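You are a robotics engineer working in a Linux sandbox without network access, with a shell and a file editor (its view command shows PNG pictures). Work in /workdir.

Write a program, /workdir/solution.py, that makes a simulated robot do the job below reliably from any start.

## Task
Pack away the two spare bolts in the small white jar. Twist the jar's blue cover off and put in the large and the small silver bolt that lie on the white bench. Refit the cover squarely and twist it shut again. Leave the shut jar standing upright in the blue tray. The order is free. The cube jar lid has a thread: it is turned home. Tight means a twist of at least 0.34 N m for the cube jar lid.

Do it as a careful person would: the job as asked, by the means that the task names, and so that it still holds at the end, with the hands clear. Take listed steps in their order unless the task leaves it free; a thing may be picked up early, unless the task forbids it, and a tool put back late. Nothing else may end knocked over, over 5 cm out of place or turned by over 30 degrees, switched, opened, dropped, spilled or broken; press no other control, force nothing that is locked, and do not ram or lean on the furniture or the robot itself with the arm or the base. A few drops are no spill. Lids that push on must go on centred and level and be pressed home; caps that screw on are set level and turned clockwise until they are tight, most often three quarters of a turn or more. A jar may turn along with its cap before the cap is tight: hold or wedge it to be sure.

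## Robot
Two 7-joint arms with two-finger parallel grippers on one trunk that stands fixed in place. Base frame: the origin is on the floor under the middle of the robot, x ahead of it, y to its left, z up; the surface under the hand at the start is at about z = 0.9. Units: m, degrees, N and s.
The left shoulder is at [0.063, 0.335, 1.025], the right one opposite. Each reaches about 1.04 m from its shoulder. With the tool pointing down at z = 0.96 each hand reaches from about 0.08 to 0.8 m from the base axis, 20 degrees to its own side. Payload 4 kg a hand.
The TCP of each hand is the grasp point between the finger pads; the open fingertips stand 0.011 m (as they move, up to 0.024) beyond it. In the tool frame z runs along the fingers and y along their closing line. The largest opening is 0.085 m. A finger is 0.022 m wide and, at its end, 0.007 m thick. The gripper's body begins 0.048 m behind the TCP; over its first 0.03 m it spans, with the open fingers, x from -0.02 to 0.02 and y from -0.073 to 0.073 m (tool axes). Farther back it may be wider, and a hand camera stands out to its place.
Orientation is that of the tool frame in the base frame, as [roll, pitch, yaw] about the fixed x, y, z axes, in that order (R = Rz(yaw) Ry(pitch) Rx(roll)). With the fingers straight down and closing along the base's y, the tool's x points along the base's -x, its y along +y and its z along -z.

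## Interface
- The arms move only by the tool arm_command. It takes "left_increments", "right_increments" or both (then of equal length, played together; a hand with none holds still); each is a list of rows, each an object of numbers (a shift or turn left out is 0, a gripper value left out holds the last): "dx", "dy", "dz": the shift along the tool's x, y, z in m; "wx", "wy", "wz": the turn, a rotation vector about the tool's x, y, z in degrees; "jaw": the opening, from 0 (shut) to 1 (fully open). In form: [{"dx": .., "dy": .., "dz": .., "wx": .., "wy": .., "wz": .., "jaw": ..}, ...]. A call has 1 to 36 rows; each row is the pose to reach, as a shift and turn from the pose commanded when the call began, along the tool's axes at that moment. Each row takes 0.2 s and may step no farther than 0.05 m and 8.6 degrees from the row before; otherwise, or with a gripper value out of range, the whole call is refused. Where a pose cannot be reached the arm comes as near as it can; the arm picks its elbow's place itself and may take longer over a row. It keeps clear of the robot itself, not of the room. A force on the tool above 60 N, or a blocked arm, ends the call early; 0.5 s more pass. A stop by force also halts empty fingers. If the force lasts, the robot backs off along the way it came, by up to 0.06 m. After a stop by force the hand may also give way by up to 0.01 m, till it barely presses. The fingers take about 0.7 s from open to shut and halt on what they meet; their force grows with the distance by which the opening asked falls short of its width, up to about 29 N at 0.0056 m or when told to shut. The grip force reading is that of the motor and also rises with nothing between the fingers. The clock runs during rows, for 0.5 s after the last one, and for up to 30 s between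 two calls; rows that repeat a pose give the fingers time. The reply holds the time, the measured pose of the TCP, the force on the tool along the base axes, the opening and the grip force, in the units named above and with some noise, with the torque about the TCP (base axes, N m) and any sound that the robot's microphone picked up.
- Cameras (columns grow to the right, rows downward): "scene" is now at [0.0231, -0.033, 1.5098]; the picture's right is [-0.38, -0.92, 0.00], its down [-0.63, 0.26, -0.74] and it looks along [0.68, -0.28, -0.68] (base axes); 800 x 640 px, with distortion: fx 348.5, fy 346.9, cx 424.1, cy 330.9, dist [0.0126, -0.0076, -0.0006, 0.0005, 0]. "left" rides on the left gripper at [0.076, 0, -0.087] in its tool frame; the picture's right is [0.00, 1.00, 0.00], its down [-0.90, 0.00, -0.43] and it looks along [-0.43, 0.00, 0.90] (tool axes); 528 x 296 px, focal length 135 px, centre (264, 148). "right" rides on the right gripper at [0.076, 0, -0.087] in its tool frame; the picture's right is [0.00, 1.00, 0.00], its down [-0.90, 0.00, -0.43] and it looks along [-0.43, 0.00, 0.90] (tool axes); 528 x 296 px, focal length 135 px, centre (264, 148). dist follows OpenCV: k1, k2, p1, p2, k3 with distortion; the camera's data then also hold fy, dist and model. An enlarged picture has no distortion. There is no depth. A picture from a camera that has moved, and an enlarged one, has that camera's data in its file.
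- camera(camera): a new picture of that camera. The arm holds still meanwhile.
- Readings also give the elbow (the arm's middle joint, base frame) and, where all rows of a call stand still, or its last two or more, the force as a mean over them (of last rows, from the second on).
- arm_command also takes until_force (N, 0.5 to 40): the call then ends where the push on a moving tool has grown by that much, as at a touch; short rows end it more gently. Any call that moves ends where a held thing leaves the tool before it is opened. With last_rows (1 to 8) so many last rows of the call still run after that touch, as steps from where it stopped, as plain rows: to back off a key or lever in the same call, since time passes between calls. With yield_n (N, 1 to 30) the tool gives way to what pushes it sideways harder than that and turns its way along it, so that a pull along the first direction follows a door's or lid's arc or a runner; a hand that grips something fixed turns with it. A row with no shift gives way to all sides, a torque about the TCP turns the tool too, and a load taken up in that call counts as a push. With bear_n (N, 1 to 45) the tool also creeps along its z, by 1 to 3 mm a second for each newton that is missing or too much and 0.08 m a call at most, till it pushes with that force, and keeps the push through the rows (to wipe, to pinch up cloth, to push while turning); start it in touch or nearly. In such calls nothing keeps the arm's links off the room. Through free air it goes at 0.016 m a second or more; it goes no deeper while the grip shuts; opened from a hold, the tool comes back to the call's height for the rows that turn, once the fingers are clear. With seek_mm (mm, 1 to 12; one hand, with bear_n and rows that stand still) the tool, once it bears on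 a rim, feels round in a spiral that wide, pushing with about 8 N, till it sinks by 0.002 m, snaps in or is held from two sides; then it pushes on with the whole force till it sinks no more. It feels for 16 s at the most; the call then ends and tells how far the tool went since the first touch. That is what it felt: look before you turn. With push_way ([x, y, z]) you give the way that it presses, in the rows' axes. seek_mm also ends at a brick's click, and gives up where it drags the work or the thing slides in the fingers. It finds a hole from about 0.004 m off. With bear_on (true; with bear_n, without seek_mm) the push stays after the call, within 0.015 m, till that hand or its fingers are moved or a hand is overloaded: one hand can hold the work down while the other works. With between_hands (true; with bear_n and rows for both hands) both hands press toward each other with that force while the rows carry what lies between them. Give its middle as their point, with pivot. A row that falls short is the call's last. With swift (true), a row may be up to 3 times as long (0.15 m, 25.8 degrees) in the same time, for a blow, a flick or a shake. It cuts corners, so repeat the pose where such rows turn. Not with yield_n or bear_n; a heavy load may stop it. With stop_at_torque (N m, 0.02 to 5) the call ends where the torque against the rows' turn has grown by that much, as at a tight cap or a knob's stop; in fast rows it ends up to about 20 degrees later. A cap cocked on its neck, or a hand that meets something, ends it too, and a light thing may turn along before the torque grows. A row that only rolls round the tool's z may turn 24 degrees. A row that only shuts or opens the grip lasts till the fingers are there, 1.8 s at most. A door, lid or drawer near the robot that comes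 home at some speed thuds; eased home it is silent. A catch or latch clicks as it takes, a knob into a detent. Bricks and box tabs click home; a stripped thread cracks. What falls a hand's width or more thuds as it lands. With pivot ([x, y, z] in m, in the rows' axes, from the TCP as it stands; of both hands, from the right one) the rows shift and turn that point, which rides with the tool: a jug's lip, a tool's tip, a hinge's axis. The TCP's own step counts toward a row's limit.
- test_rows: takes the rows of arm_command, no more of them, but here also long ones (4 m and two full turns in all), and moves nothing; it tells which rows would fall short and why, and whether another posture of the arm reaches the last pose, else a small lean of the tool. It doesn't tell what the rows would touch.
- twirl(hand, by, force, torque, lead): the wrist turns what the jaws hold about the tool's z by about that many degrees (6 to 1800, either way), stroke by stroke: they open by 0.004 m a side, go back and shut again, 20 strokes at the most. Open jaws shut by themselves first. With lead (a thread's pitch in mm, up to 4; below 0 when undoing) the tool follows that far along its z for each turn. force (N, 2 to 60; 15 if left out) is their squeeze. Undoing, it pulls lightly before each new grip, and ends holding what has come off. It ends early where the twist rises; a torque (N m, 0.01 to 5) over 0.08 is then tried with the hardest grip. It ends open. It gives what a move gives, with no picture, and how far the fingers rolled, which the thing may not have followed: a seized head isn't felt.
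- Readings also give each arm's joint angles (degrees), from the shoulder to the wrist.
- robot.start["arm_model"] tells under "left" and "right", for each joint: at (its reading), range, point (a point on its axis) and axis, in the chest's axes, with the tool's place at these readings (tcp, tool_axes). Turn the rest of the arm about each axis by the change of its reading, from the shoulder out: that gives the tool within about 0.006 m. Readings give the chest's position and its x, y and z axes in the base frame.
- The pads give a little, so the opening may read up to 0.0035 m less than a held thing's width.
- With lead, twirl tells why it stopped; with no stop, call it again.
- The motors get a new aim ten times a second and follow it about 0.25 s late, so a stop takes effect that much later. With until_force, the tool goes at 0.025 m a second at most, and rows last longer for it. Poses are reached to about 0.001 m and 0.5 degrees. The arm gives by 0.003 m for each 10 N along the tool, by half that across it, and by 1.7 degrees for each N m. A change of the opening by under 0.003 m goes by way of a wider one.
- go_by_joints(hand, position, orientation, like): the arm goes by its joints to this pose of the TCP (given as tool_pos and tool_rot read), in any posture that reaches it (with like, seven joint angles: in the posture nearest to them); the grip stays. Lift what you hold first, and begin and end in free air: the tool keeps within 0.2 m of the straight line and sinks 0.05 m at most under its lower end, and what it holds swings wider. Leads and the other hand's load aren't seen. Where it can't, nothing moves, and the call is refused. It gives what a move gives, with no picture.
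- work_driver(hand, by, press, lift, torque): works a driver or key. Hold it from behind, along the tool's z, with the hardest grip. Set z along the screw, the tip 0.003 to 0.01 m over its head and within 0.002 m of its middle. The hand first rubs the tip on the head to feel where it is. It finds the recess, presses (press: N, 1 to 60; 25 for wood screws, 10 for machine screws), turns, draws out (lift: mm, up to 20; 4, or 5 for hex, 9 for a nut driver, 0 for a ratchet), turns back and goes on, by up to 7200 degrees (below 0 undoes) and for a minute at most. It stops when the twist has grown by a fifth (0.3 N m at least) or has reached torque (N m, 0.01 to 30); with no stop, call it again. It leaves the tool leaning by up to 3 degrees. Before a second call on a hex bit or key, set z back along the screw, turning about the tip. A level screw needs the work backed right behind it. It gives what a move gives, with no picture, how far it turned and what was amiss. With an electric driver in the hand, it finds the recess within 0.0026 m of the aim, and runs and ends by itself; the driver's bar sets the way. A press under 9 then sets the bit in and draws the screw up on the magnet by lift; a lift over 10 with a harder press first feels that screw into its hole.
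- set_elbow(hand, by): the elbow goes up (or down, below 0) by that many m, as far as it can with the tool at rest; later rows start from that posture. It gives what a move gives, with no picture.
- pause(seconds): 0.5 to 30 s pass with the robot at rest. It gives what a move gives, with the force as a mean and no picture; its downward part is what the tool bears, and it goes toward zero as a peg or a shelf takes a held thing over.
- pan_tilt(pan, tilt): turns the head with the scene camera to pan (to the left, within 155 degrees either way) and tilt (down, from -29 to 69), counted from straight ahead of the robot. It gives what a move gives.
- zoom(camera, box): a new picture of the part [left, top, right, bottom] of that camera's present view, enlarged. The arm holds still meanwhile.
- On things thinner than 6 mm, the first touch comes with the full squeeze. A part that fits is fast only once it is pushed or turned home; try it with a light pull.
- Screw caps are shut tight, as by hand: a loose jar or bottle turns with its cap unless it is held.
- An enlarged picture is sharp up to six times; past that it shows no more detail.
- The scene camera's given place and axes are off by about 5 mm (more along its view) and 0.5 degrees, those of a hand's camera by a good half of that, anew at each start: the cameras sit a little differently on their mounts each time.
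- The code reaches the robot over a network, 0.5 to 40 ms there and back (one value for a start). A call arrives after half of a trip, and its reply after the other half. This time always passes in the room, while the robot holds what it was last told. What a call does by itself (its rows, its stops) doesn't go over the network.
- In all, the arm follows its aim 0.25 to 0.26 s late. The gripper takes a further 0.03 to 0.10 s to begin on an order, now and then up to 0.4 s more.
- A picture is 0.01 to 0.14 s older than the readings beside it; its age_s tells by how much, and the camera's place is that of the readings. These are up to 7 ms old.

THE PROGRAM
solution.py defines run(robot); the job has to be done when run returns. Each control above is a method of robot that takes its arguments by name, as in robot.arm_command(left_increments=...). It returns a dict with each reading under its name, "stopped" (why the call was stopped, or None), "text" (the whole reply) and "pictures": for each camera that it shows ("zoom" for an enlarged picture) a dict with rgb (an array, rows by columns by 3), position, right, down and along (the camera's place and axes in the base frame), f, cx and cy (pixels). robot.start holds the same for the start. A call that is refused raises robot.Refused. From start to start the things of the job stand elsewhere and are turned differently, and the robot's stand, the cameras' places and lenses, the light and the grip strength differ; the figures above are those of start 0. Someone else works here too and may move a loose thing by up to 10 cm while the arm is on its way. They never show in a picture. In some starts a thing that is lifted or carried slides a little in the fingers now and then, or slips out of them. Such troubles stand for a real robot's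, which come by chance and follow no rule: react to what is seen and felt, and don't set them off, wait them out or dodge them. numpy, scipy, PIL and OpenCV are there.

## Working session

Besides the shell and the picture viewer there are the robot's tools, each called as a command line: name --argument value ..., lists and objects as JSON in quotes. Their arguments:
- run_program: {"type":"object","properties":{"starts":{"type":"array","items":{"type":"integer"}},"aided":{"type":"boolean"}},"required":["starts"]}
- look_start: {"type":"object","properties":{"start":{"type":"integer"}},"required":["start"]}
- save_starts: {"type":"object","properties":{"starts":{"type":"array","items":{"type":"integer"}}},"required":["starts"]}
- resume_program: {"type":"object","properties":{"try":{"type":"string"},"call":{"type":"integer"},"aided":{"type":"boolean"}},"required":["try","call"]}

Start 0 reads:
time_s: 0.0
left_tool_pos: [0.3477, 0.1435, 1.166]
left_tool_rot: [180.0, 0.0, -180.0]
left_contact_force: [0.1, 0.6, -0.2]
left_torque: [-0.02, 0.0, 0.03]
left_grip_width: 0.0851
left_gripper_force: 0.0
left_joint angles: [31.7, 4.1, -1.1, 80.2, 0.1, 95.7, 147.2]
left_elbow: [0.0895, 0.3194, 1.4434]
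right_tool_pos: [0.3556, -0.1225, 1.166]
right_tool_rot: [180.0, 0.0, -179.9]
right_contact_force: [-0.1, 1.0, 0.7]
right_torque: [0.02, 0.02, -0.03]
right_grip_width: 0.0852
right_gripper_force: 0.0
right_joint angles: [30.8, 6.7, -4.8, 77.3, 0.6, 96.0, 144.6]
right_elbow: [0.1053, -0.3121, 1.4413]
chest position: [-0.0, 0.0002, 1.0248]
chest axes: [[1.0, -0.0002, 0.0], [0.0002, 1.0, 0.0], [0.0, 0.0, 1.0]]
head pan, tilt: [-22.6, 42.7]
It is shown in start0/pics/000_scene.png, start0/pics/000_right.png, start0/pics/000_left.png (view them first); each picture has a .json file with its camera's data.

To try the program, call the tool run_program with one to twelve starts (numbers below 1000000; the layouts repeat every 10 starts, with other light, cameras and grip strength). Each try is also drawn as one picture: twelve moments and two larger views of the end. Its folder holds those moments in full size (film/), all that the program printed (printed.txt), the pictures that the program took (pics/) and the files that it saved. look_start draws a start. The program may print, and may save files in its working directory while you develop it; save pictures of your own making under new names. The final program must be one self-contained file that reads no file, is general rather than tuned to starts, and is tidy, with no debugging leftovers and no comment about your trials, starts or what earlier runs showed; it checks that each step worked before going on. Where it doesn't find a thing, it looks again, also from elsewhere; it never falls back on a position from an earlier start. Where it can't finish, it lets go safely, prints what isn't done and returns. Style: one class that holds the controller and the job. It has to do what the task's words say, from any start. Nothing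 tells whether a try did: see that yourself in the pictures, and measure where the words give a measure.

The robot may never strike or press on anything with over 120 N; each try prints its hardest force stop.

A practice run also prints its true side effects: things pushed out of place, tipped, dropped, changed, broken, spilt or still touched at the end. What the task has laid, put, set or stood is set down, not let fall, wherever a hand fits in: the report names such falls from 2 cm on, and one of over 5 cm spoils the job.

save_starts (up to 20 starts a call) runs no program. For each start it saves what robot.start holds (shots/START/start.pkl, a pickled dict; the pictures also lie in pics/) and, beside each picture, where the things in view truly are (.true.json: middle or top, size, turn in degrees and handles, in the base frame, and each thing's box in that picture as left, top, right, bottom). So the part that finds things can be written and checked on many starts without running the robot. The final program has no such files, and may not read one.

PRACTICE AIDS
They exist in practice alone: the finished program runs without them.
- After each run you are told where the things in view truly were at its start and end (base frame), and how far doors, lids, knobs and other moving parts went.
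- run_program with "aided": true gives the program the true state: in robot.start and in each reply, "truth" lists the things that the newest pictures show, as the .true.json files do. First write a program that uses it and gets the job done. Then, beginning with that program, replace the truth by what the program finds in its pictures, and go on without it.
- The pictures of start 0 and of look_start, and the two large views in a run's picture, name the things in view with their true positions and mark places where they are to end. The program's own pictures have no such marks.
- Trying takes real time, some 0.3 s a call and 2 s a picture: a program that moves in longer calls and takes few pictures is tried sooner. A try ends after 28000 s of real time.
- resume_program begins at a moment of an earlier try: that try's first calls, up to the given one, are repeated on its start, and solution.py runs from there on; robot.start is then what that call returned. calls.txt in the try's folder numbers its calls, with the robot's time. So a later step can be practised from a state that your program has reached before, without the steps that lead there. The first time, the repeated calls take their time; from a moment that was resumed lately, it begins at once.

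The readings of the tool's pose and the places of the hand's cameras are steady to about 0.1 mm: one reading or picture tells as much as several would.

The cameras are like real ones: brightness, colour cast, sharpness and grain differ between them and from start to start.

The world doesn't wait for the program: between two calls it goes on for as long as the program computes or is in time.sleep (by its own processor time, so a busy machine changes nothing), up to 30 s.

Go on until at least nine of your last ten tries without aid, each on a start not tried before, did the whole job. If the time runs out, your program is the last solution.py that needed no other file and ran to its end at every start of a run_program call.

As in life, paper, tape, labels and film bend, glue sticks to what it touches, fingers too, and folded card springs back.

```bash
cd /workdir; ls -laR . | head -60; for f in start0/pics/*.json; do echo $f; cat $f; echo; done; nproc; free -g; python3 -V; pip list 2>/dev/null | head -50
```

```text
.:
total 16
drwxr-xr-x  4 agent agent 4096 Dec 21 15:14 .
drwxr-xr-x 22 root  root  4096 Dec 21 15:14 ..
drwxr-xr-x  2 agent agent 4096 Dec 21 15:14 pics
drwxr-xr-x  3 agent agent 4096 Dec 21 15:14 start0

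./pics:
total 8
drwxr-xr-x 2 agent agent 4096 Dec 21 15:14 .
drwxr-xr-x 4 agent agent 4096 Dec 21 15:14 ..

./start0:
total 12
drwxr-xr-x 3 agent agent 4096 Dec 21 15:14 .
drwxr-xr-x 4 agent agent 4096 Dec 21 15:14 ..
drwxr-xr-x 2 agent agent 4096 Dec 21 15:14 pics

./start0/pics:
total 1040
drwxr-xr-x 2 agent agent   4096 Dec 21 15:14 .
drwxr-xr-x 3 agent agent   4096 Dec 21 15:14 ..
-rw-r--r-- 1 agent agent    197 Jan  1  1970 000_left.json
-rw-r--r-- 1 agent agent 215739 Jan  1  1970 000_left.png
-rw-r--r-- 1 agent agent    194 Jan  1  1970 000_right.json
-rw-r--r-- 1 agent agent 201903 Jan  1  1970 000_right.png
-rw-r--r-- 1 agent agent    277 Jan  1  1970 000_scene.json
-rw-r--r-- 1 agent agent 622160 Jan  1  1970 000_scene.png
start0/pics/000_left.json
{"position": [0.2708, 0.1434, 1.2531], "right": [-0.0001, 1.0, -0.0007], "down": [0.9022, 0.0004, 0.4313], "along": [0.4313, -0.0006, -0.9022], "f": 134.7, "cx": 264.0, "cy": 148.0, "age_s": 0.032}
start0/pics/000_right.json
{"position": [0.2789, -0.1231, 1.2529], "right": [-0.0014, 1.0, -0.0006], "down": [0.9022, 0.0015, 0.4315], "along": [0.4315, 0.0, -0.9022], "f": 134.7, "cx": 264.0, "cy": 148.0, "age_s": 0.043}
start0/pics/000_scene.json
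{"position": [0.0231, -0.033, 1.5098], "right": [-0.3847, -0.923, 0.0], "down": [-0.6256, 0.2608, -0.7352], "along": [0.6786, -0.2829, -0.6778], "f": 348.5, "cx": 424.1, "cy": 330.9, "fy": 346.9, "dist": [0.0126, -0.0076, -0.0006, 0.0005, 0], "model": "radial", "age_s": 0.023}
2
               total        used        free      shared  buff/cache   available
Mem:               3           0           3           0           0           3
Swap:              0           0           0
Python 3.13.15
```

View /workdir/start0/pics/000_scene.png

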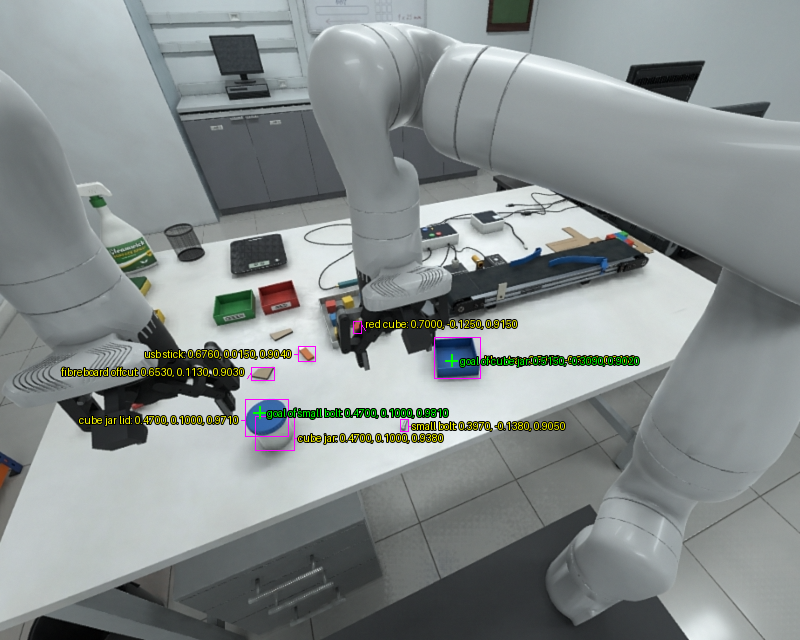

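View /workdir/start0/pics/000_right.png

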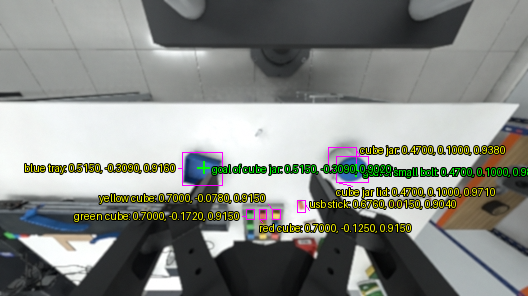

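View /workdir/start0/pics/000_left.png

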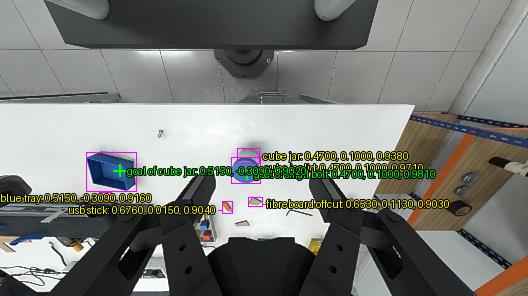

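save_starts --starts '[0,1,2,3,4,5,6,7,8,9,10,11,12,13,14,15,16,17,18,19]'

```text
shots/0: start.pkl, pics/000_scene.true.json, pics/000_right.true.json, pics/000_left.true.json
shots/1: start.pkl, pics/000_scene.true.json, pics/000_right.true.json, pics/000_left.true.json
shots/2: start.pkl, pics/000_scene.true.json, pics/000_right.true.json, pics/000_left.true.json
shots/3: start.pkl, pics/000_scene.true.json, pics/000_right.true.json, pics/000_left.true.json
shots/4: start.pkl, pics/000_scene.true.json, pics/000_right.true.json, pics/000_left.true.json
shots/5: start.pkl, pics/000_scene.true.json, pics/000_right.true.json, pics/000_left.true.json
shots/6: start.pkl, pics/000_scene.true.json, pics/000_right.true.json, pics/000_left.true.json
shots/7: start.pkl, pics/000_scene.true.json, pics/000_right.true.json, pics/000_left.true.json
shots/8: start.pkl, pics/000_scene.true.json, pics/000_right.true.json, pics/000_left.true.json
shots/9: start.pkl, pics/000_scene.true.json, pics/000_right.true.json, pics/000_left.true.json
shots/10: start.pkl, pics/000_scene.true.json, pics/000_right.true.json, pics/000_left.true.json
shots/11: start.pkl, pics/000_scene.true.json, pics/000_right.true.json, pics/000_left.true.json
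shots/12: start.pkl, pics/000_scene.true.json, pics/000_right.true.json, pics/000_left.true.json
shots/13: start.pkl, pics/000_scene.true.json, pics/000_right.true.json, pics/000_left.true.json
shots/14: start.pkl, pics/000_scene.true.json, pics/000_right.true.json, pics/000_left.true.json
shots/15: start.pkl, pics/000_scene.true.json, pics/000_right.true.json, pics/000_left.true.json
shots/16: start.pkl, pics/000_scene.true.json, pics/000_right.true.json, pics/000_left.true.json
shots/17: start.pkl, pics/000_scene.true.json, pics/000_right.true.json, pics/000_left.true.json
shots/18: start.pkl, pics/000_scene.true.json, pics/000_right.true.json, pics/000_left.true.json
shots/19: start.pkl, pics/000_scene.true.json, pics/000_right.true.json, pics/000_left.true.json
```

```bash
cd /workdir; ls -R shots/0; cat shots/0/pics/000_scene.true.json; echo; python3 -c "
import pickle
s=pickle.load(open('shots/0/start.pkl','rb'))
for k,v in s.items():
    if k=='pictures':
        for c,p in v.items(): print(c,{a:(b.shape if a=='rgb' else b) for a,b in p.items()})
    else: print(k,repr(v))
"; python3 -c "
import cv2,scipy,numpy,PIL;print(cv2.__version__,scipy.__version__,numpy.__version__,PIL.__version__)
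import matplotlib"
```

```text
shots/0:
pics
start.pkl

shots/0/pics:
000_left.json
000_left.png
000_left.true.json
000_right.json
000_right.png
000_right.true.json
000_scene.json
000_scene.png
000_scene.true.json
{"time_s": 0.0, "things": [{"name": "cube jar", "centre": [0.47, 0.1, 0.938], "size": [0.062, 0.06, 0.075], "yaw": -90.0, "tilt": 0, "foot_top_z": [0.9, 0.975], "box": [255, 416, 294, 450]}, {"name": "small bolt", "centre": [0.397, -0.138, 0.905], "size": [0.025, 0.011, 0.01], "yaw": -38.0, "tilt": 0, "foot_top_z": [0.9, 0.91], "box": [400, 419, 408, 431]}, {"name": "blue tray", "top": [0.515, -0.309, 0.902], "size": [0.086, 0.086], "yaw": -18.0}, {"name": "cube jar lid", "centre": [0.47, 0.1, 0.971], "size": [0.069, 0.069, 0.014], "yaw": -90.0, "tilt": 0, "foot_top_z": [0.964, 0.978], "box": [245, 399, 288, 436]}, {"name": "blue tray", "centre": [0.515, -0.309, 0.916], "size": [0.095, 0.095, 0.032], "yaw": -18.0, "tilt": 0, "foot_top_z": [0.9, 0.932], "box": [434, 337, 480, 378]}, {"name": "fibreboard offcut", "centre": [0.653, 0.113, 0.903], "size": [0.04, 0.035, 0.006], "yaw": -125.0, "tilt": 0, "foot_top_z": [0.9, 0.906], "box": [251, 367, 274, 380]}, {"name": "red cube", "centre": [0.7, -0.125, 0.915], "size": [0.025, 0.025, 0.025], "yaw": -89.0, "tilt": 0, "foot_top_z": [0.902, 0.927], "box": [353, 321, 361, 333]}, {"name": "yellow cube", "centre": [0.7, -0.078, 0.915], "size": [0.025, 0.025, 0.025], "yaw": -102.0, "tilt": 0, "foot_top_z": [0.902, 0.927]}, {"name": "green cube", "centre": [0.7, -0.172, 0.915], "size": [0.025, 0.025, 0.025], "yaw": -100.0, "tilt": 0, "foot_top_z": [0.902, 0.927]}, {"name": "usb stick", "centre": [0.676, 0.015, 0.904], "size": [0.018, 0.008, 0.054], "yaw": -70.0, "tilt": 90, "foot_top_z": [0.9, 0.908], "box": [298, 346, 315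, 361]}]}
stopped None
text 'time_s: 0.0\nleft_tool_pos: [0.3477, 0.1435, 1.166]\nleft_tool_rot: [180.0, 0.0, -180.0]\nleft_contact_force: [0.1, 0.6, -0.2]\nleft_torque: [-0.02, 0.0, 0.03]\nleft_grip_width: 0.0851\nleft_gripper_force: 0.0\nleft_joint angles: [31.7, 4.1, -1.1, 80.2, 0.1, 95.7, 147.2]\nleft_elbow: [0.0895, 0.3194, 1.4434]\nright_tool_pos: [0.3556, -0.1225, 1.166]\nright_tool_rot: [180.0, 0.0, -179.9]\nright_contact_force: [-0.1, 1.0, 0.7]\nright_torque: [0.02, 0.02, -0.03]\nright_grip_width: 0.0852\nright_gripper_force: 0.0\nright_joint angles: [30.8, 6.7, -4.8, 77.3, 0.6, 96.0, 144.6]\nright_elbow: [0.1053, -0.3121, 1.4413]\nchest position: [-0.0, 0.0002, 1.0248]\nchest axes: [[1.0, -0.0002, 0.0], [0.0002, 1.0, 0.0], [0.0, 0.0, 1.0]]\nhead pan, tilt: [-22.6, 42.7]'
time_s 0.0
left_tool_pos [0.3477, 0.1435, 1.166]
left_tool_rot [180.0, 0.0, -180.0]
left_contact_force [0.1, 0.6, -0.2]
left_torque [-0.02, 0.0, 0.03]
left_grip_width 0.0851
left_gripper_force 0.0
left_joint angles [31.7, 4.1, -1.1, 80.2, 0.1, 95.7, 147.2]
left_elbow [0.0895, 0.3194, 1.4434]
right_tool_pos [0.3556, -0.1225, 1.166]
right_tool_rot [180.0, 0.0, -179.9]
right_contact_force [-0.1, 1.0, 0.7]
right_torque [0.02, 0.02, -0.03]
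right_grip_width 0.0852
right_gripper_force 0.0
right_joint angles [30.8, 6.7, -4.8, 77.3, 0.6, 96.0, 144.6]
right_elbow [0.1053, -0.3121, 1.4413]
chest position [-0.0, 0.0002, 1.0248]
chest axes [[1.0, -0.0002, 0.0], [0.0002, 1.0, 0.0], [0.0, 0.0, 1.0]]
head pan, tilt [-22.6, 42.7]
scene {'position': array([ 0.0231, -0.033 ,  1.5098]), 'right': array([-0.3847, -0.923 ,  0.    ]), 'down': array([-0.6256,  0.2608, -0.7352]), 'along': array([ 0.6786, -0.2829, -0.6778]), 'f': 348.5, 'cx': 424.1, 'cy': 330.9, 'fy': 346.9, 'dist': array([ 0.0126, -0.0076, -0.0006,  0.0005,  0.    ]), 'model': 'radial', 'age_s': 0.023, 'rgb': (640, 800, 3)}
right {'position': array([ 0.2789, -0.1231,  1.2529]), 'right': array([-1.4e-03,  1.0e+00, -6.0e-04]), 'down': array([0.9022, 0.0015, 0.4315]), 'along': array([ 0.4315,  0.    , -0.9022]), 'f': 134.7, 'cx': 264.0, 'cy': 148.0, 'age_s': 0.043, 'rgb': (296, 528, 3)}
left {'position': array([0.2708, 0.1434, 1.2531]), 'right': array([-1.e-04,  1.e+00, -7.e-04]), 'down': array([9.022e-01, 4.000e-04, 4.313e-01]), 'along': array([ 4.313e-01, -6.000e-04, -9.022e-01]), 'f': 134.7, 'cx': 264.0, 'cy': 148.0, 'age_s': 0.032, 'rgb': (296, 528, 3)}
arm_model {'left': {'at': [31.72, 4.13, -1.1, 80.21, 0.08, 95.67, 147.19], 'range': [[-175.0, 175.0], [-126.0, 126.0], [-175.0, 175.0], [2.0, 145.0], [-175.0, 175.0], [-117.0, 117.0], [-175.0, 175.0]], 'point': [[0.06, 0.33, -0.1284], [0.0628, 0.3346, 0.0], [0.0791, 0.332, 0.2098], [0.0885, 0.3187, 0.4197], [0.2593, 0.2009, 0.4403], [0.3478, 0.1437, 0.4507], [0.3477, 0.1435, 0.2833]], 'axis': [[0.0, 0.0, -1.0], [0.5258, 0.8506, 0.0], [0.0612, -0.0379, 0.9974], [0.5421, 0.8403, -0.0014], [0.8363, -0.5393, 0.0987], [0.5419, 0.8404, 0.0], [0.0, 0.0, -1.0]], 'slides': [False, False, False, False, False, False, False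], 'tcp': [0.3477, 0.1435, 0.1412], 'tool_axes': [[-1.0, 0.0002, 0.0], [0.0002, 1.0, 0.0], [0.0, 0.0, -1.0]]}, 'right': {'at': [30.81, 6.74, -4.79, 77.3, 0.57, 95.96, 144.56], 'range': [[-175.0, 175.0], [-126.0, 126.0], [-175.0, 175.0], [2.0, 145.0], [-175.0, 175.0], [-117.0, 117.0], [-175.0, 175.0]], 'point': [[0.06, -0.33, -0.1284], [0.0628, -0.3346, 0.0], [0.0872, -0.3274, 0.2089], [0.1047, -0.3096, 0.4179], [0.2698, -0.184, 0.4397], [0.3554, -0.1227, 0.4507], [0.3554, -0.1225, 0.2833]], 'axis': [[0.0, 0.0, 1.0], [-0.5122, 0.8588, 0.0], [-0.1008, -0.0601, -0.9931], [-0.5817, 0.8134, 0.0098], [-0.8096, -0.5777, -0.1042], [-0.5808, 0.814, -0.0001], [-0.0003, -0.0001, 1.0]], 'slides': [False, False, False, False, False, False, False], 'tcp': [0.3554, -0.1225, 0.1412], 'tool_axes': [[-1.0, -0.0012, -0.0003], [-0.0012, 1.0, 0.0001], [0.0003, 0.0001, -1.0]]}}
4.12.0 1.16.1 2.3.5 12.3.0Traceback (most recent call last):
  File "<string>", line 3, in <module>
    import matplotlib
ModuleNotFoundError: No module named 'matplotlib'
```

```bash
cd /workdir; python3 -c "
import json,pickle
for i in range(20):
    th={}
    for c in ['scene','left','right']:
        for t in json.load(open(f'shots/{i}/pics/000_{c}.true.json'))['things']:
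            if 'centre' in t: th[t['name']]=t
    s=pickle.load(open(f'shots/{i}/start.pkl','rb'))
    print('==',i, s['head pan, tilt'], s['left_tool_pos'], s['right_tool_pos'], s['chest position'])
    for n,t in th.items():
        if i<10 or any(k in n for k in ['jar','bolt','tray']): print('   ',n,t['centre'],t['size'],t['yaw'],t['tilt'],t['foot_top_z'])
"
python3 -c "
from PIL import Image
for k in range(0,10,4):
    W=Image.new('RGB',(1600,1280))
    for j in range(4):
        W.paste(Image.open(f'shots/{k+j}/pics/000_scene.png'),((j%2)*800,(j//2)*640))
    W.save(f'pics/m{k}.png')
"
```

```text
== 0 [-22.6, 42.7] [0.3477, 0.1435, 1.166] [0.3556, -0.1225, 1.166] [-0.0, 0.0002, 1.0248]
    cube jar [0.47, 0.1, 0.938] [0.062, 0.06, 0.075] -90.0 0 [0.9, 0.975]
    small bolt [0.397, -0.138, 0.905] [0.025, 0.011, 0.01] -38.0 0 [0.9, 0.91]
    cube jar lid [0.47, 0.1, 0.971] [0.069, 0.069, 0.014] -90.0 0 [0.964, 0.978]
    blue tray [0.515, -0.309, 0.916] [0.095, 0.095, 0.032] -18.0 0 [0.9, 0.932]
    fibreboard offcut [0.653, 0.113, 0.903] [0.04, 0.035, 0.006] -125.0 0 [0.9, 0.906]
    red cube [0.7, -0.125, 0.915] [0.025, 0.025, 0.025] -89.0 0 [0.902, 0.927]
    yellow cube [0.7, -0.078, 0.915] [0.025, 0.025, 0.025] -102.0 0 [0.902, 0.927]
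    green cube [0.7, -0.172, 0.915] [0.025, 0.025, 0.025] -100.0 0 [0.902, 0.927]
    usb stick [0.676, 0.015, 0.904] [0.018, 0.008, 0.054] -70.0 90 [0.9, 0.908]
== 1 [6.8, 46.0] [0.3192, 0.1992, 1.2025] [0.3591, -0.1117, 1.1662] [-0.0001, -0.0002, 1.0248]
    cube jar [0.52, 0.05, 0.938] [0.062, 0.06, 0.075] -90.0 0 [0.9, 0.975]
    large bolt [0.408, 0.275, 0.907] [0.031, 0.015, 0.014] 26.0 0 [0.9, 0.914]
    small bolt [0.381, 0.07, 0.905] [0.025, 0.011, 0.01] -40.0 0 [0.9, 0.91]
    cube jar lid [0.52, 0.05, 0.971] [0.069, 0.069, 0.014] -90.0 0 [0.964, 0.978]
    blue tray [0.615, -0.194, 0.916] [0.095, 0.095, 0.032] 60.0 0 [0.9, 0.932]
== 2 [-1.9, 49.5] [0.4022, 0.2226, 1.166] [0.3546, -0.1246, 1.1661] [0.0001, 0.0001, 1.0247]
    cube jar [0.57, 0.1, 0.938] [0.062, 0.06, 0.075] -90.0 0 [0.9, 0.975]
    large bolt [0.675, 0.259, 0.907] [0.031, 0.015, 0.014] -98.0 0 [0.9, 0.914]
    small bolt [0.439, 0.016, 0.905] [0.025, 0.011, 0.01] 166.0 0 [0.9, 0.91]
    cube jar lid [0.57, 0.1, 0.971] [0.069, 0.069, 0.014] -90.0 0 [0.964, 0.978]
    blue tray [0.638, -0.332, 0.916] [0.095, 0.095, 0.032] 25.0 0 [0.9, 0.932]
    fibreboard offcut [0.753, 0.113, 0.903] [0.04, 0.035, 0.006] -125.0 0 [0.9, 0.906]
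== 3 [-11.5, 54.3] [0.3446, 0.1508, 1.1657] [0.3502, -0.1373, 1.1662] [-0.0, 0.0, 1.0247]
    cube jar [0.47, 0.05, 0.938] [0.062, 0.06, 0.075] -90.0 0 [0.9, 0.975]
    large bolt [0.46, 0.27, 0.907] [0.031, 0.015, 0.014] -168.0 0 [0.9, 0.914]
    small bolt [0.46, -0.064, 0.905] [0.025, 0.011, 0.01] -111.0 0 [0.9, 0.91]
    cube jar lid [0.47, 0.05, 0.971] [0.069, 0.069, 0.014] -90.0 0 [0.964, 0.978]
    blue tray [0.369, -0.321, 0.916] [0.095, 0.095, 0.032] -5.0 0 [0.9, 0.932]
    fibreboard offcut [0.653, 0.063, 0.903] [0.04, 0.035, 0.006] -125.0 0 [0.9, 0.906]
    usb stick [0.676, -0.035, 0.904] [0.018, 0.008, 0.054] -70.0 90 [0.9, 0.908]
    yellow cube [0.7, -0.128, 0.915] [0.025, 0.025, 0.025] -102.0 0 [0.902, 0.927]
    red cube [0.7, -0.175, 0.915] [0.025, 0.025, 0.025] -89.0 0 [0.902, 0.927]
    green cube [0.7, -0.222, 0.915] [0.025, 0.025, 0.025] -100.0 0 [0.902, 0.927]
    marker pen [0.65, 0.34, 0.909] [0.135, 0.02, 0.018] -78.0 0 [0.9, 0.918]
== 4 [-2.4, 43.7] [0.3472, 0.1446, 1.1662] [0.3609, -0.1061, 1.1659] [-0.0002, -0.0, 1.0248]
    cube jar [0.57, 0.05, 0.938] [0.062, 0.06, 0.075] -90.0 0 [0.9, 0.975]
    small bolt [0.642, -0.15, 0.905] [0.025, 0.011, 0.01] -65.0 0 [0.9, 0.91]
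    cube jar lid [0.57, 0.05, 0.971] [0.069, 0.069, 0.014] -90.0 0 [0.964, 0.978]
    blue tray [0.539, -0.1, 0.916] [0.095, 0.095, 0.032] -77.0 0 [0.9, 0.932]
== 5 [-18.8, 52.1] [0.3394, 0.1627, 1.2162] [0.3427, -0.1553, 1.1663] [-0.0002, -0.0001, 1.0247]
    cube jar [0.47, 0.05, 0.938] [0.062, 0.06, 0.075] -90.0 0 [0.9, 0.975]
    large bolt [0.349, -0.007, 0.907] [0.031, 0.015, 0.014] -8.0 0 [0.9, 0.914]
    small bolt [0.508, -0.04, 0.905] [0.025, 0.011, 0.01] 133.0 0 [0.9, 0.91]
    cube jar lid [0.47, 0.05, 0.971] [0.069, 0.069, 0.014] -90.0 0 [0.964, 0.978]
    blue tray [0.509, -0.191, 0.916] [0.095, 0.095, 0.032] -89.0 0 [0.9, 0.932]
    usb stick [0.676, -0.035, 0.904] [0.018, 0.008, 0.054] -70.0 90 [0.9, 0.908]
    red cube [0.7, -0.175, 0.915] [0.025, 0.025, 0.025] -89.0 0 [0.902, 0.927]
    yellow cube [0.7, -0.128, 0.915] [0.025, 0.025, 0.025] -102.0 0 [0.902, 0.927]
    green cube [0.7, -0.222, 0.915] [0.025, 0.025, 0.025] -100.0 0 [0.902, 0.927]
== 6 [8.4, 40.0] [0.3317, 0.1773, 1.1888] [0.415, -0.1976, 1.1661] [0.0001, 0.0002, 1.0248]
    cube jar [0.57, 0.05, 0.938] [0.062, 0.06, 0.075] -90.0 0 [0.9, 0.975]
    large bolt [0.435, 0.315, 0.907] [0.031, 0.015, 0.014] -64.0 0 [0.9, 0.914]
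    small bolt [0.54, -0.169, 0.905] [0.025, 0.011, 0.01] -14.0 0 [0.9, 0.91]
    blue tray [0.497, -0.306, 0.916] [0.095, 0.095, 0.032] 25.0 0 [0.9, 0.932]
    cube jar lid [0.57, 0.05, 0.971] [0.069, 0.069, 0.014] -90.0 0 [0.964, 0.978]
== 7 [-8.3, 43.1] [0.3361, 0.169, 1.2036] [0.3577, -0.1161, 1.1876] [0.0001, 0.0001, 1.0248]
    cube jar [0.52, 0.0, 0.938] [0.062, 0.06, 0.075] -90.0 0 [0.9, 0.975]
    large bolt [0.411, 0.113, 0.907] [0.031, 0.015, 0.014] -129.0 0 [0.9, 0.914]
    cube jar lid [0.52, 0.0, 0.971] [0.069, 0.069, 0.014] -90.0 0 [0.964, 0.978]
    blue tray [0.599, -0.177, 0.916] [0.095, 0.095, 0.032] -31.0 0 [0.9, 0.932]
== 8 [-24.8, 55.8] [0.3512, 0.1341, 1.1659] [0.3495, -0.1389, 1.1923] [0.0, 0.0001, 1.0249]
    cube jar [0.47, 0.05, 0.938] [0.062, 0.06, 0.075] -90.0 0 [0.9, 0.975]
    large bolt [0.507, 0.155, 0.907] [0.031, 0.015, 0.014] 11.0 0 [0.9, 0.914]
    small bolt [0.458, 0.123, 0.905] [0.025, 0.011, 0.01] 169.0 0 [0.9, 0.91]
    cube jar lid [0.47, 0.05, 0.971] [0.069, 0.069, 0.014] -90.0 0 [0.964, 0.978]
    fibreboard offcut [0.653, 0.063, 0.903] [0.04, 0.035, 0.006] -125.0 0 [0.9, 0.906]
    usb stick [0.676, -0.035, 0.904] [0.018, 0.008, 0.054] -70.0 90 [0.9, 0.908]
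    marker pen [0.65, 0.34, 0.909] [0.135, 0.02, 0.018] -78.0 0 [0.9, 0.918]
    yellow cube [0.7, -0.128, 0.915] [0.025, 0.025, 0.025] -102.0 0 [0.902, 0.927]
    red cube [0.7, -0.175, 0.915] [0.025, 0.025, 0.025] -89.0 0 [0.902, 0.927]
    blue tray [0.429, -0.48, 0.916] [0.095, 0.095, 0.032] -9.0 0 [0.9, 0.932]
== 9 [7.7, 51.4] [0.3348, 0.1716, 1.2174] [0.3577, -0.1177, 1.166] [0.0, 0.0, 1.0248]
    cube jar [0.52, 0.1, 0.938] [0.062, 0.06, 0.075] -90.0 0 [0.9, 0.975]
    large bolt [0.411, 0.247, 0.907] [0.031, 0.015, 0.014] 1.0 0 [0.9, 0.914]
    small bolt [0.408, -0.054, 0.905] [0.025, 0.011, 0.01] 50.0 0 [0.9, 0.91]
    cube jar lid [0.52, 0.1, 0.971] [0.069, 0.069, 0.014] -90.0 0 [0.964, 0.978]
    blue tray [0.605, -0.171, 0.916] [0.095, 0.095, 0.032] 37.0 0 [0.9, 0.932]
== 10 [-1.3, 46.5] [0.3407, 0.1592, 1.2026] [0.3278, -0.1846, 1.1982] [-0.0, 0.0002, 1.0249]
    cube jar [0.47, 0.1, 0.938] [0.062, 0.06, 0.075] -90.0 0 [0.9, 0.975]
    large bolt [0.536, 0.107, 0.907] [0.031, 0.015, 0.014] 171.0 0 [0.9, 0.914]
    small bolt [0.397, -0.138, 0.905] [0.025, 0.011, 0.01] -38.0 0 [0.9, 0.91]
    cube jar lid [0.47, 0.1, 0.971] [0.069, 0.069, 0.014] -90.0 0 [0.964, 0.978]
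    blue tray [0.515, -0.309, 0.916] [0.095, 0.095, 0.032] -18.0 0 [0.9, 0.932]
== 11 [9.8, 47.5] [0.3207, 0.1966, 1.1918] [0.3683, -0.0751, 1.1658] [0.0001, 0.0, 1.0249]
    cube jar [0.52, 0.05, 0.938] [0.062, 0.06, 0.075] -90.0 0 [0.9, 0.975]
    large bolt [0.408, 0.275, 0.907] [0.031, 0.015, 0.014] 27.0 0 [0.9, 0.914]
    small bolt [0.381, 0.07, 0.905] [0.025, 0.011, 0.01] -40.0 0 [0.9, 0.91]
    cube jar lid [0.52, 0.05, 0.971] [0.069, 0.069, 0.014] -90.0 0 [0.964, 0.978]
    blue tray [0.615, -0.194, 0.916] [0.095, 0.095, 0.032] 60.0 0 [0.9, 0.932]
== 12 [-8.9, 44.9] [0.3451, 0.1501, 1.1662] [0.3454, -0.149, 1.1941] [0.0001, -0.0, 1.0247]
    cube jar [0.57, 0.1, 0.938] [0.062, 0.06, 0.075] -90.0 0 [0.9, 0.975]
    small bolt [0.439, 0.016, 0.905] [0.025, 0.011, 0.01] 166.0 0 [0.9, 0.91]
    cube jar lid [0.57, 0.1, 0.971] [0.069, 0.069, 0.014] -90.0 0 [0.964, 0.978]
    blue tray [0.638, -0.332, 0.916] [0.095, 0.095, 0.032] 25.0 0 [0.9, 0.932]
== 13 [-9.9, 53.2] [0.3495, 0.1393, 1.1661] [0.3562, -0.1215, 1.1661] [-0.0, 0.0001, 1.0249]
    cube jar [0.47, 0.05, 0.938] [0.062, 0.06, 0.075] -90.0 0 [0.9, 0.975]
    large bolt [0.46, 0.27, 0.907] [0.031, 0.015, 0.014] -168.0 0 [0.9, 0.914]
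    small bolt [0.46, -0.064, 0.905] [0.025, 0.011, 0.01] -111.0 0 [0.9, 0.91]
    cube jar lid [0.47, 0.05, 0.971] [0.069, 0.069, 0.014] -90.0 0 [0.964, 0.978]
    blue tray [0.369, -0.321, 0.916] [0.095, 0.095, 0.032] -5.0 0 [0.9, 0.932]
== 14 [1.8, 50.7] [0.3454, 0.1489, 1.2167] [0.3608, -0.1063, 1.166] [-0.0, 0.0, 1.0249]
    cube jar [0.57, 0.05, 0.938] [0.062, 0.06, 0.075] -90.0 0 [0.9, 0.975]
    small bolt [0.642, -0.15, 0.905] [0.025, 0.011, 0.01] -65.0 0 [0.9, 0.91]
    blue tray [0.539, -0.1, 0.916] [0.095, 0.095, 0.032] -77.0 0 [0.9, 0.932]
    cube jar lid [0.57, 0.05, 0.971] [0.069, 0.069, 0.014] -90.0 0 [0.964, 0.978]
== 15 [-19.1, 62.9] [0.4125, 0.2034, 1.1658] [0.4154, -0.1972, 1.1661] [-0.0, 0.0002, 1.0249]
    cube jar [0.47, 0.05, 0.938] [0.062, 0.06, 0.075] -90.0 0 [0.9, 0.975]
    large bolt [0.349, -0.007, 0.907] [0.031, 0.015, 0.014] -8.0 0 [0.9, 0.914]
    small bolt [0.508, -0.04, 0.905] [0.025, 0.011, 0.01] 133.0 0 [0.9, 0.91]
    cube jar lid [0.47, 0.05, 0.971] [0.069, 0.069, 0.014] -90.0 0 [0.964, 0.978]
    blue tray [0.509, -0.191, 0.916] [0.095, 0.095, 0.032] -88.0 0 [0.9, 0.932]
== 16 [-9.1, 48.7] [0.3578, 0.1158, 1.1658] [0.359, -0.1127, 1.166] [-0.0003, -0.0, 1.0248]
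    cube jar [0.57, 0.05, 0.938] [0.062, 0.06, 0.075] -90.0 0 [0.9, 0.975]
    large bolt [0.435, 0.315, 0.907] [0.031, 0.015, 0.014] -64.0 0 [0.9, 0.914]
    small bolt [0.54, -0.169, 0.905] [0.025, 0.011, 0.01] -14.0 0 [0.9, 0.91]
    cube jar lid [0.57, 0.05, 0.971] [0.069, 0.069, 0.014] -90.0 0 [0.964, 0.978]
    blue tray [0.497, -0.306, 0.916] [0.095, 0.095, 0.032] 25.0 0 [0.9, 0.932]
== 17 [-7.7, 48.4] [0.3479, 0.1431, 1.1659] [0.3561, -0.1219, 1.166] [0.0, 0.0002, 1.0246]
    cube jar [0.52, 0.0, 0.938] [0.062, 0.06, 0.075] -90.0 0 [0.9, 0.975]
    large bolt [0.411, 0.113, 0.907] [0.031, 0.015, 0.014] -129.0 0 [0.9, 0.914]
    cube jar lid [0.52, 0.0, 0.971] [0.069, 0.069, 0.014] -90.0 0 [0.964, 0.978]
    blue tray [0.599, -0.177, 0.916] [0.095, 0.095, 0.032] -31.0 0 [0.9, 0.932]
== 18 [-19.1, 57.4] [0.3481, 0.1424, 1.166] [0.3311, -0.1785, 1.1902] [-0.0001, -0.0001, 1.0248]
    cube jar [0.47, 0.05, 0.938] [0.062, 0.06, 0.075] -90.0 0 [0.9, 0.975]
    large bolt [0.507, 0.155, 0.907] [0.031, 0.015, 0.014] 11.0 0 [0.9, 0.914]
    small bolt [0.458, 0.123, 0.905] [0.025, 0.011, 0.01] 169.0 0 [0.9, 0.91]
    cube jar lid [0.47, 0.05, 0.971] [0.069, 0.069, 0.014] -90.0 0 [0.964, 0.978]
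    blue tray [0.429, -0.48, 0.916] [0.095, 0.095, 0.032] -9.0 0 [0.9, 0.932]
== 19 [-4.5, 47.4] [0.4119, 0.2047, 1.1665] [0.3653, -0.0899, 1.1659] [0.0002, -0.0001, 1.0248]
    cube jar [0.52, 0.1, 0.938] [0.062, 0.06, 0.075] -90.0 0 [0.9, 0.975]
    large bolt [0.411, 0.247, 0.907] [0.031, 0.015, 0.014] 1.0 0 [0.9, 0.914]
    small bolt [0.408, -0.054, 0.905] [0.025, 0.011, 0.01] 50.0 0 [0.9, 0.91]
    cube jar lid [0.52, 0.1, 0.971] [0.069, 0.069, 0.014] -90.0 0 [0.964, 0.978]
    blue tray [0.605, -0.171, 0.916] [0.095, 0.095, 0.032] 37.0 0 [0.9, 0.932]
```

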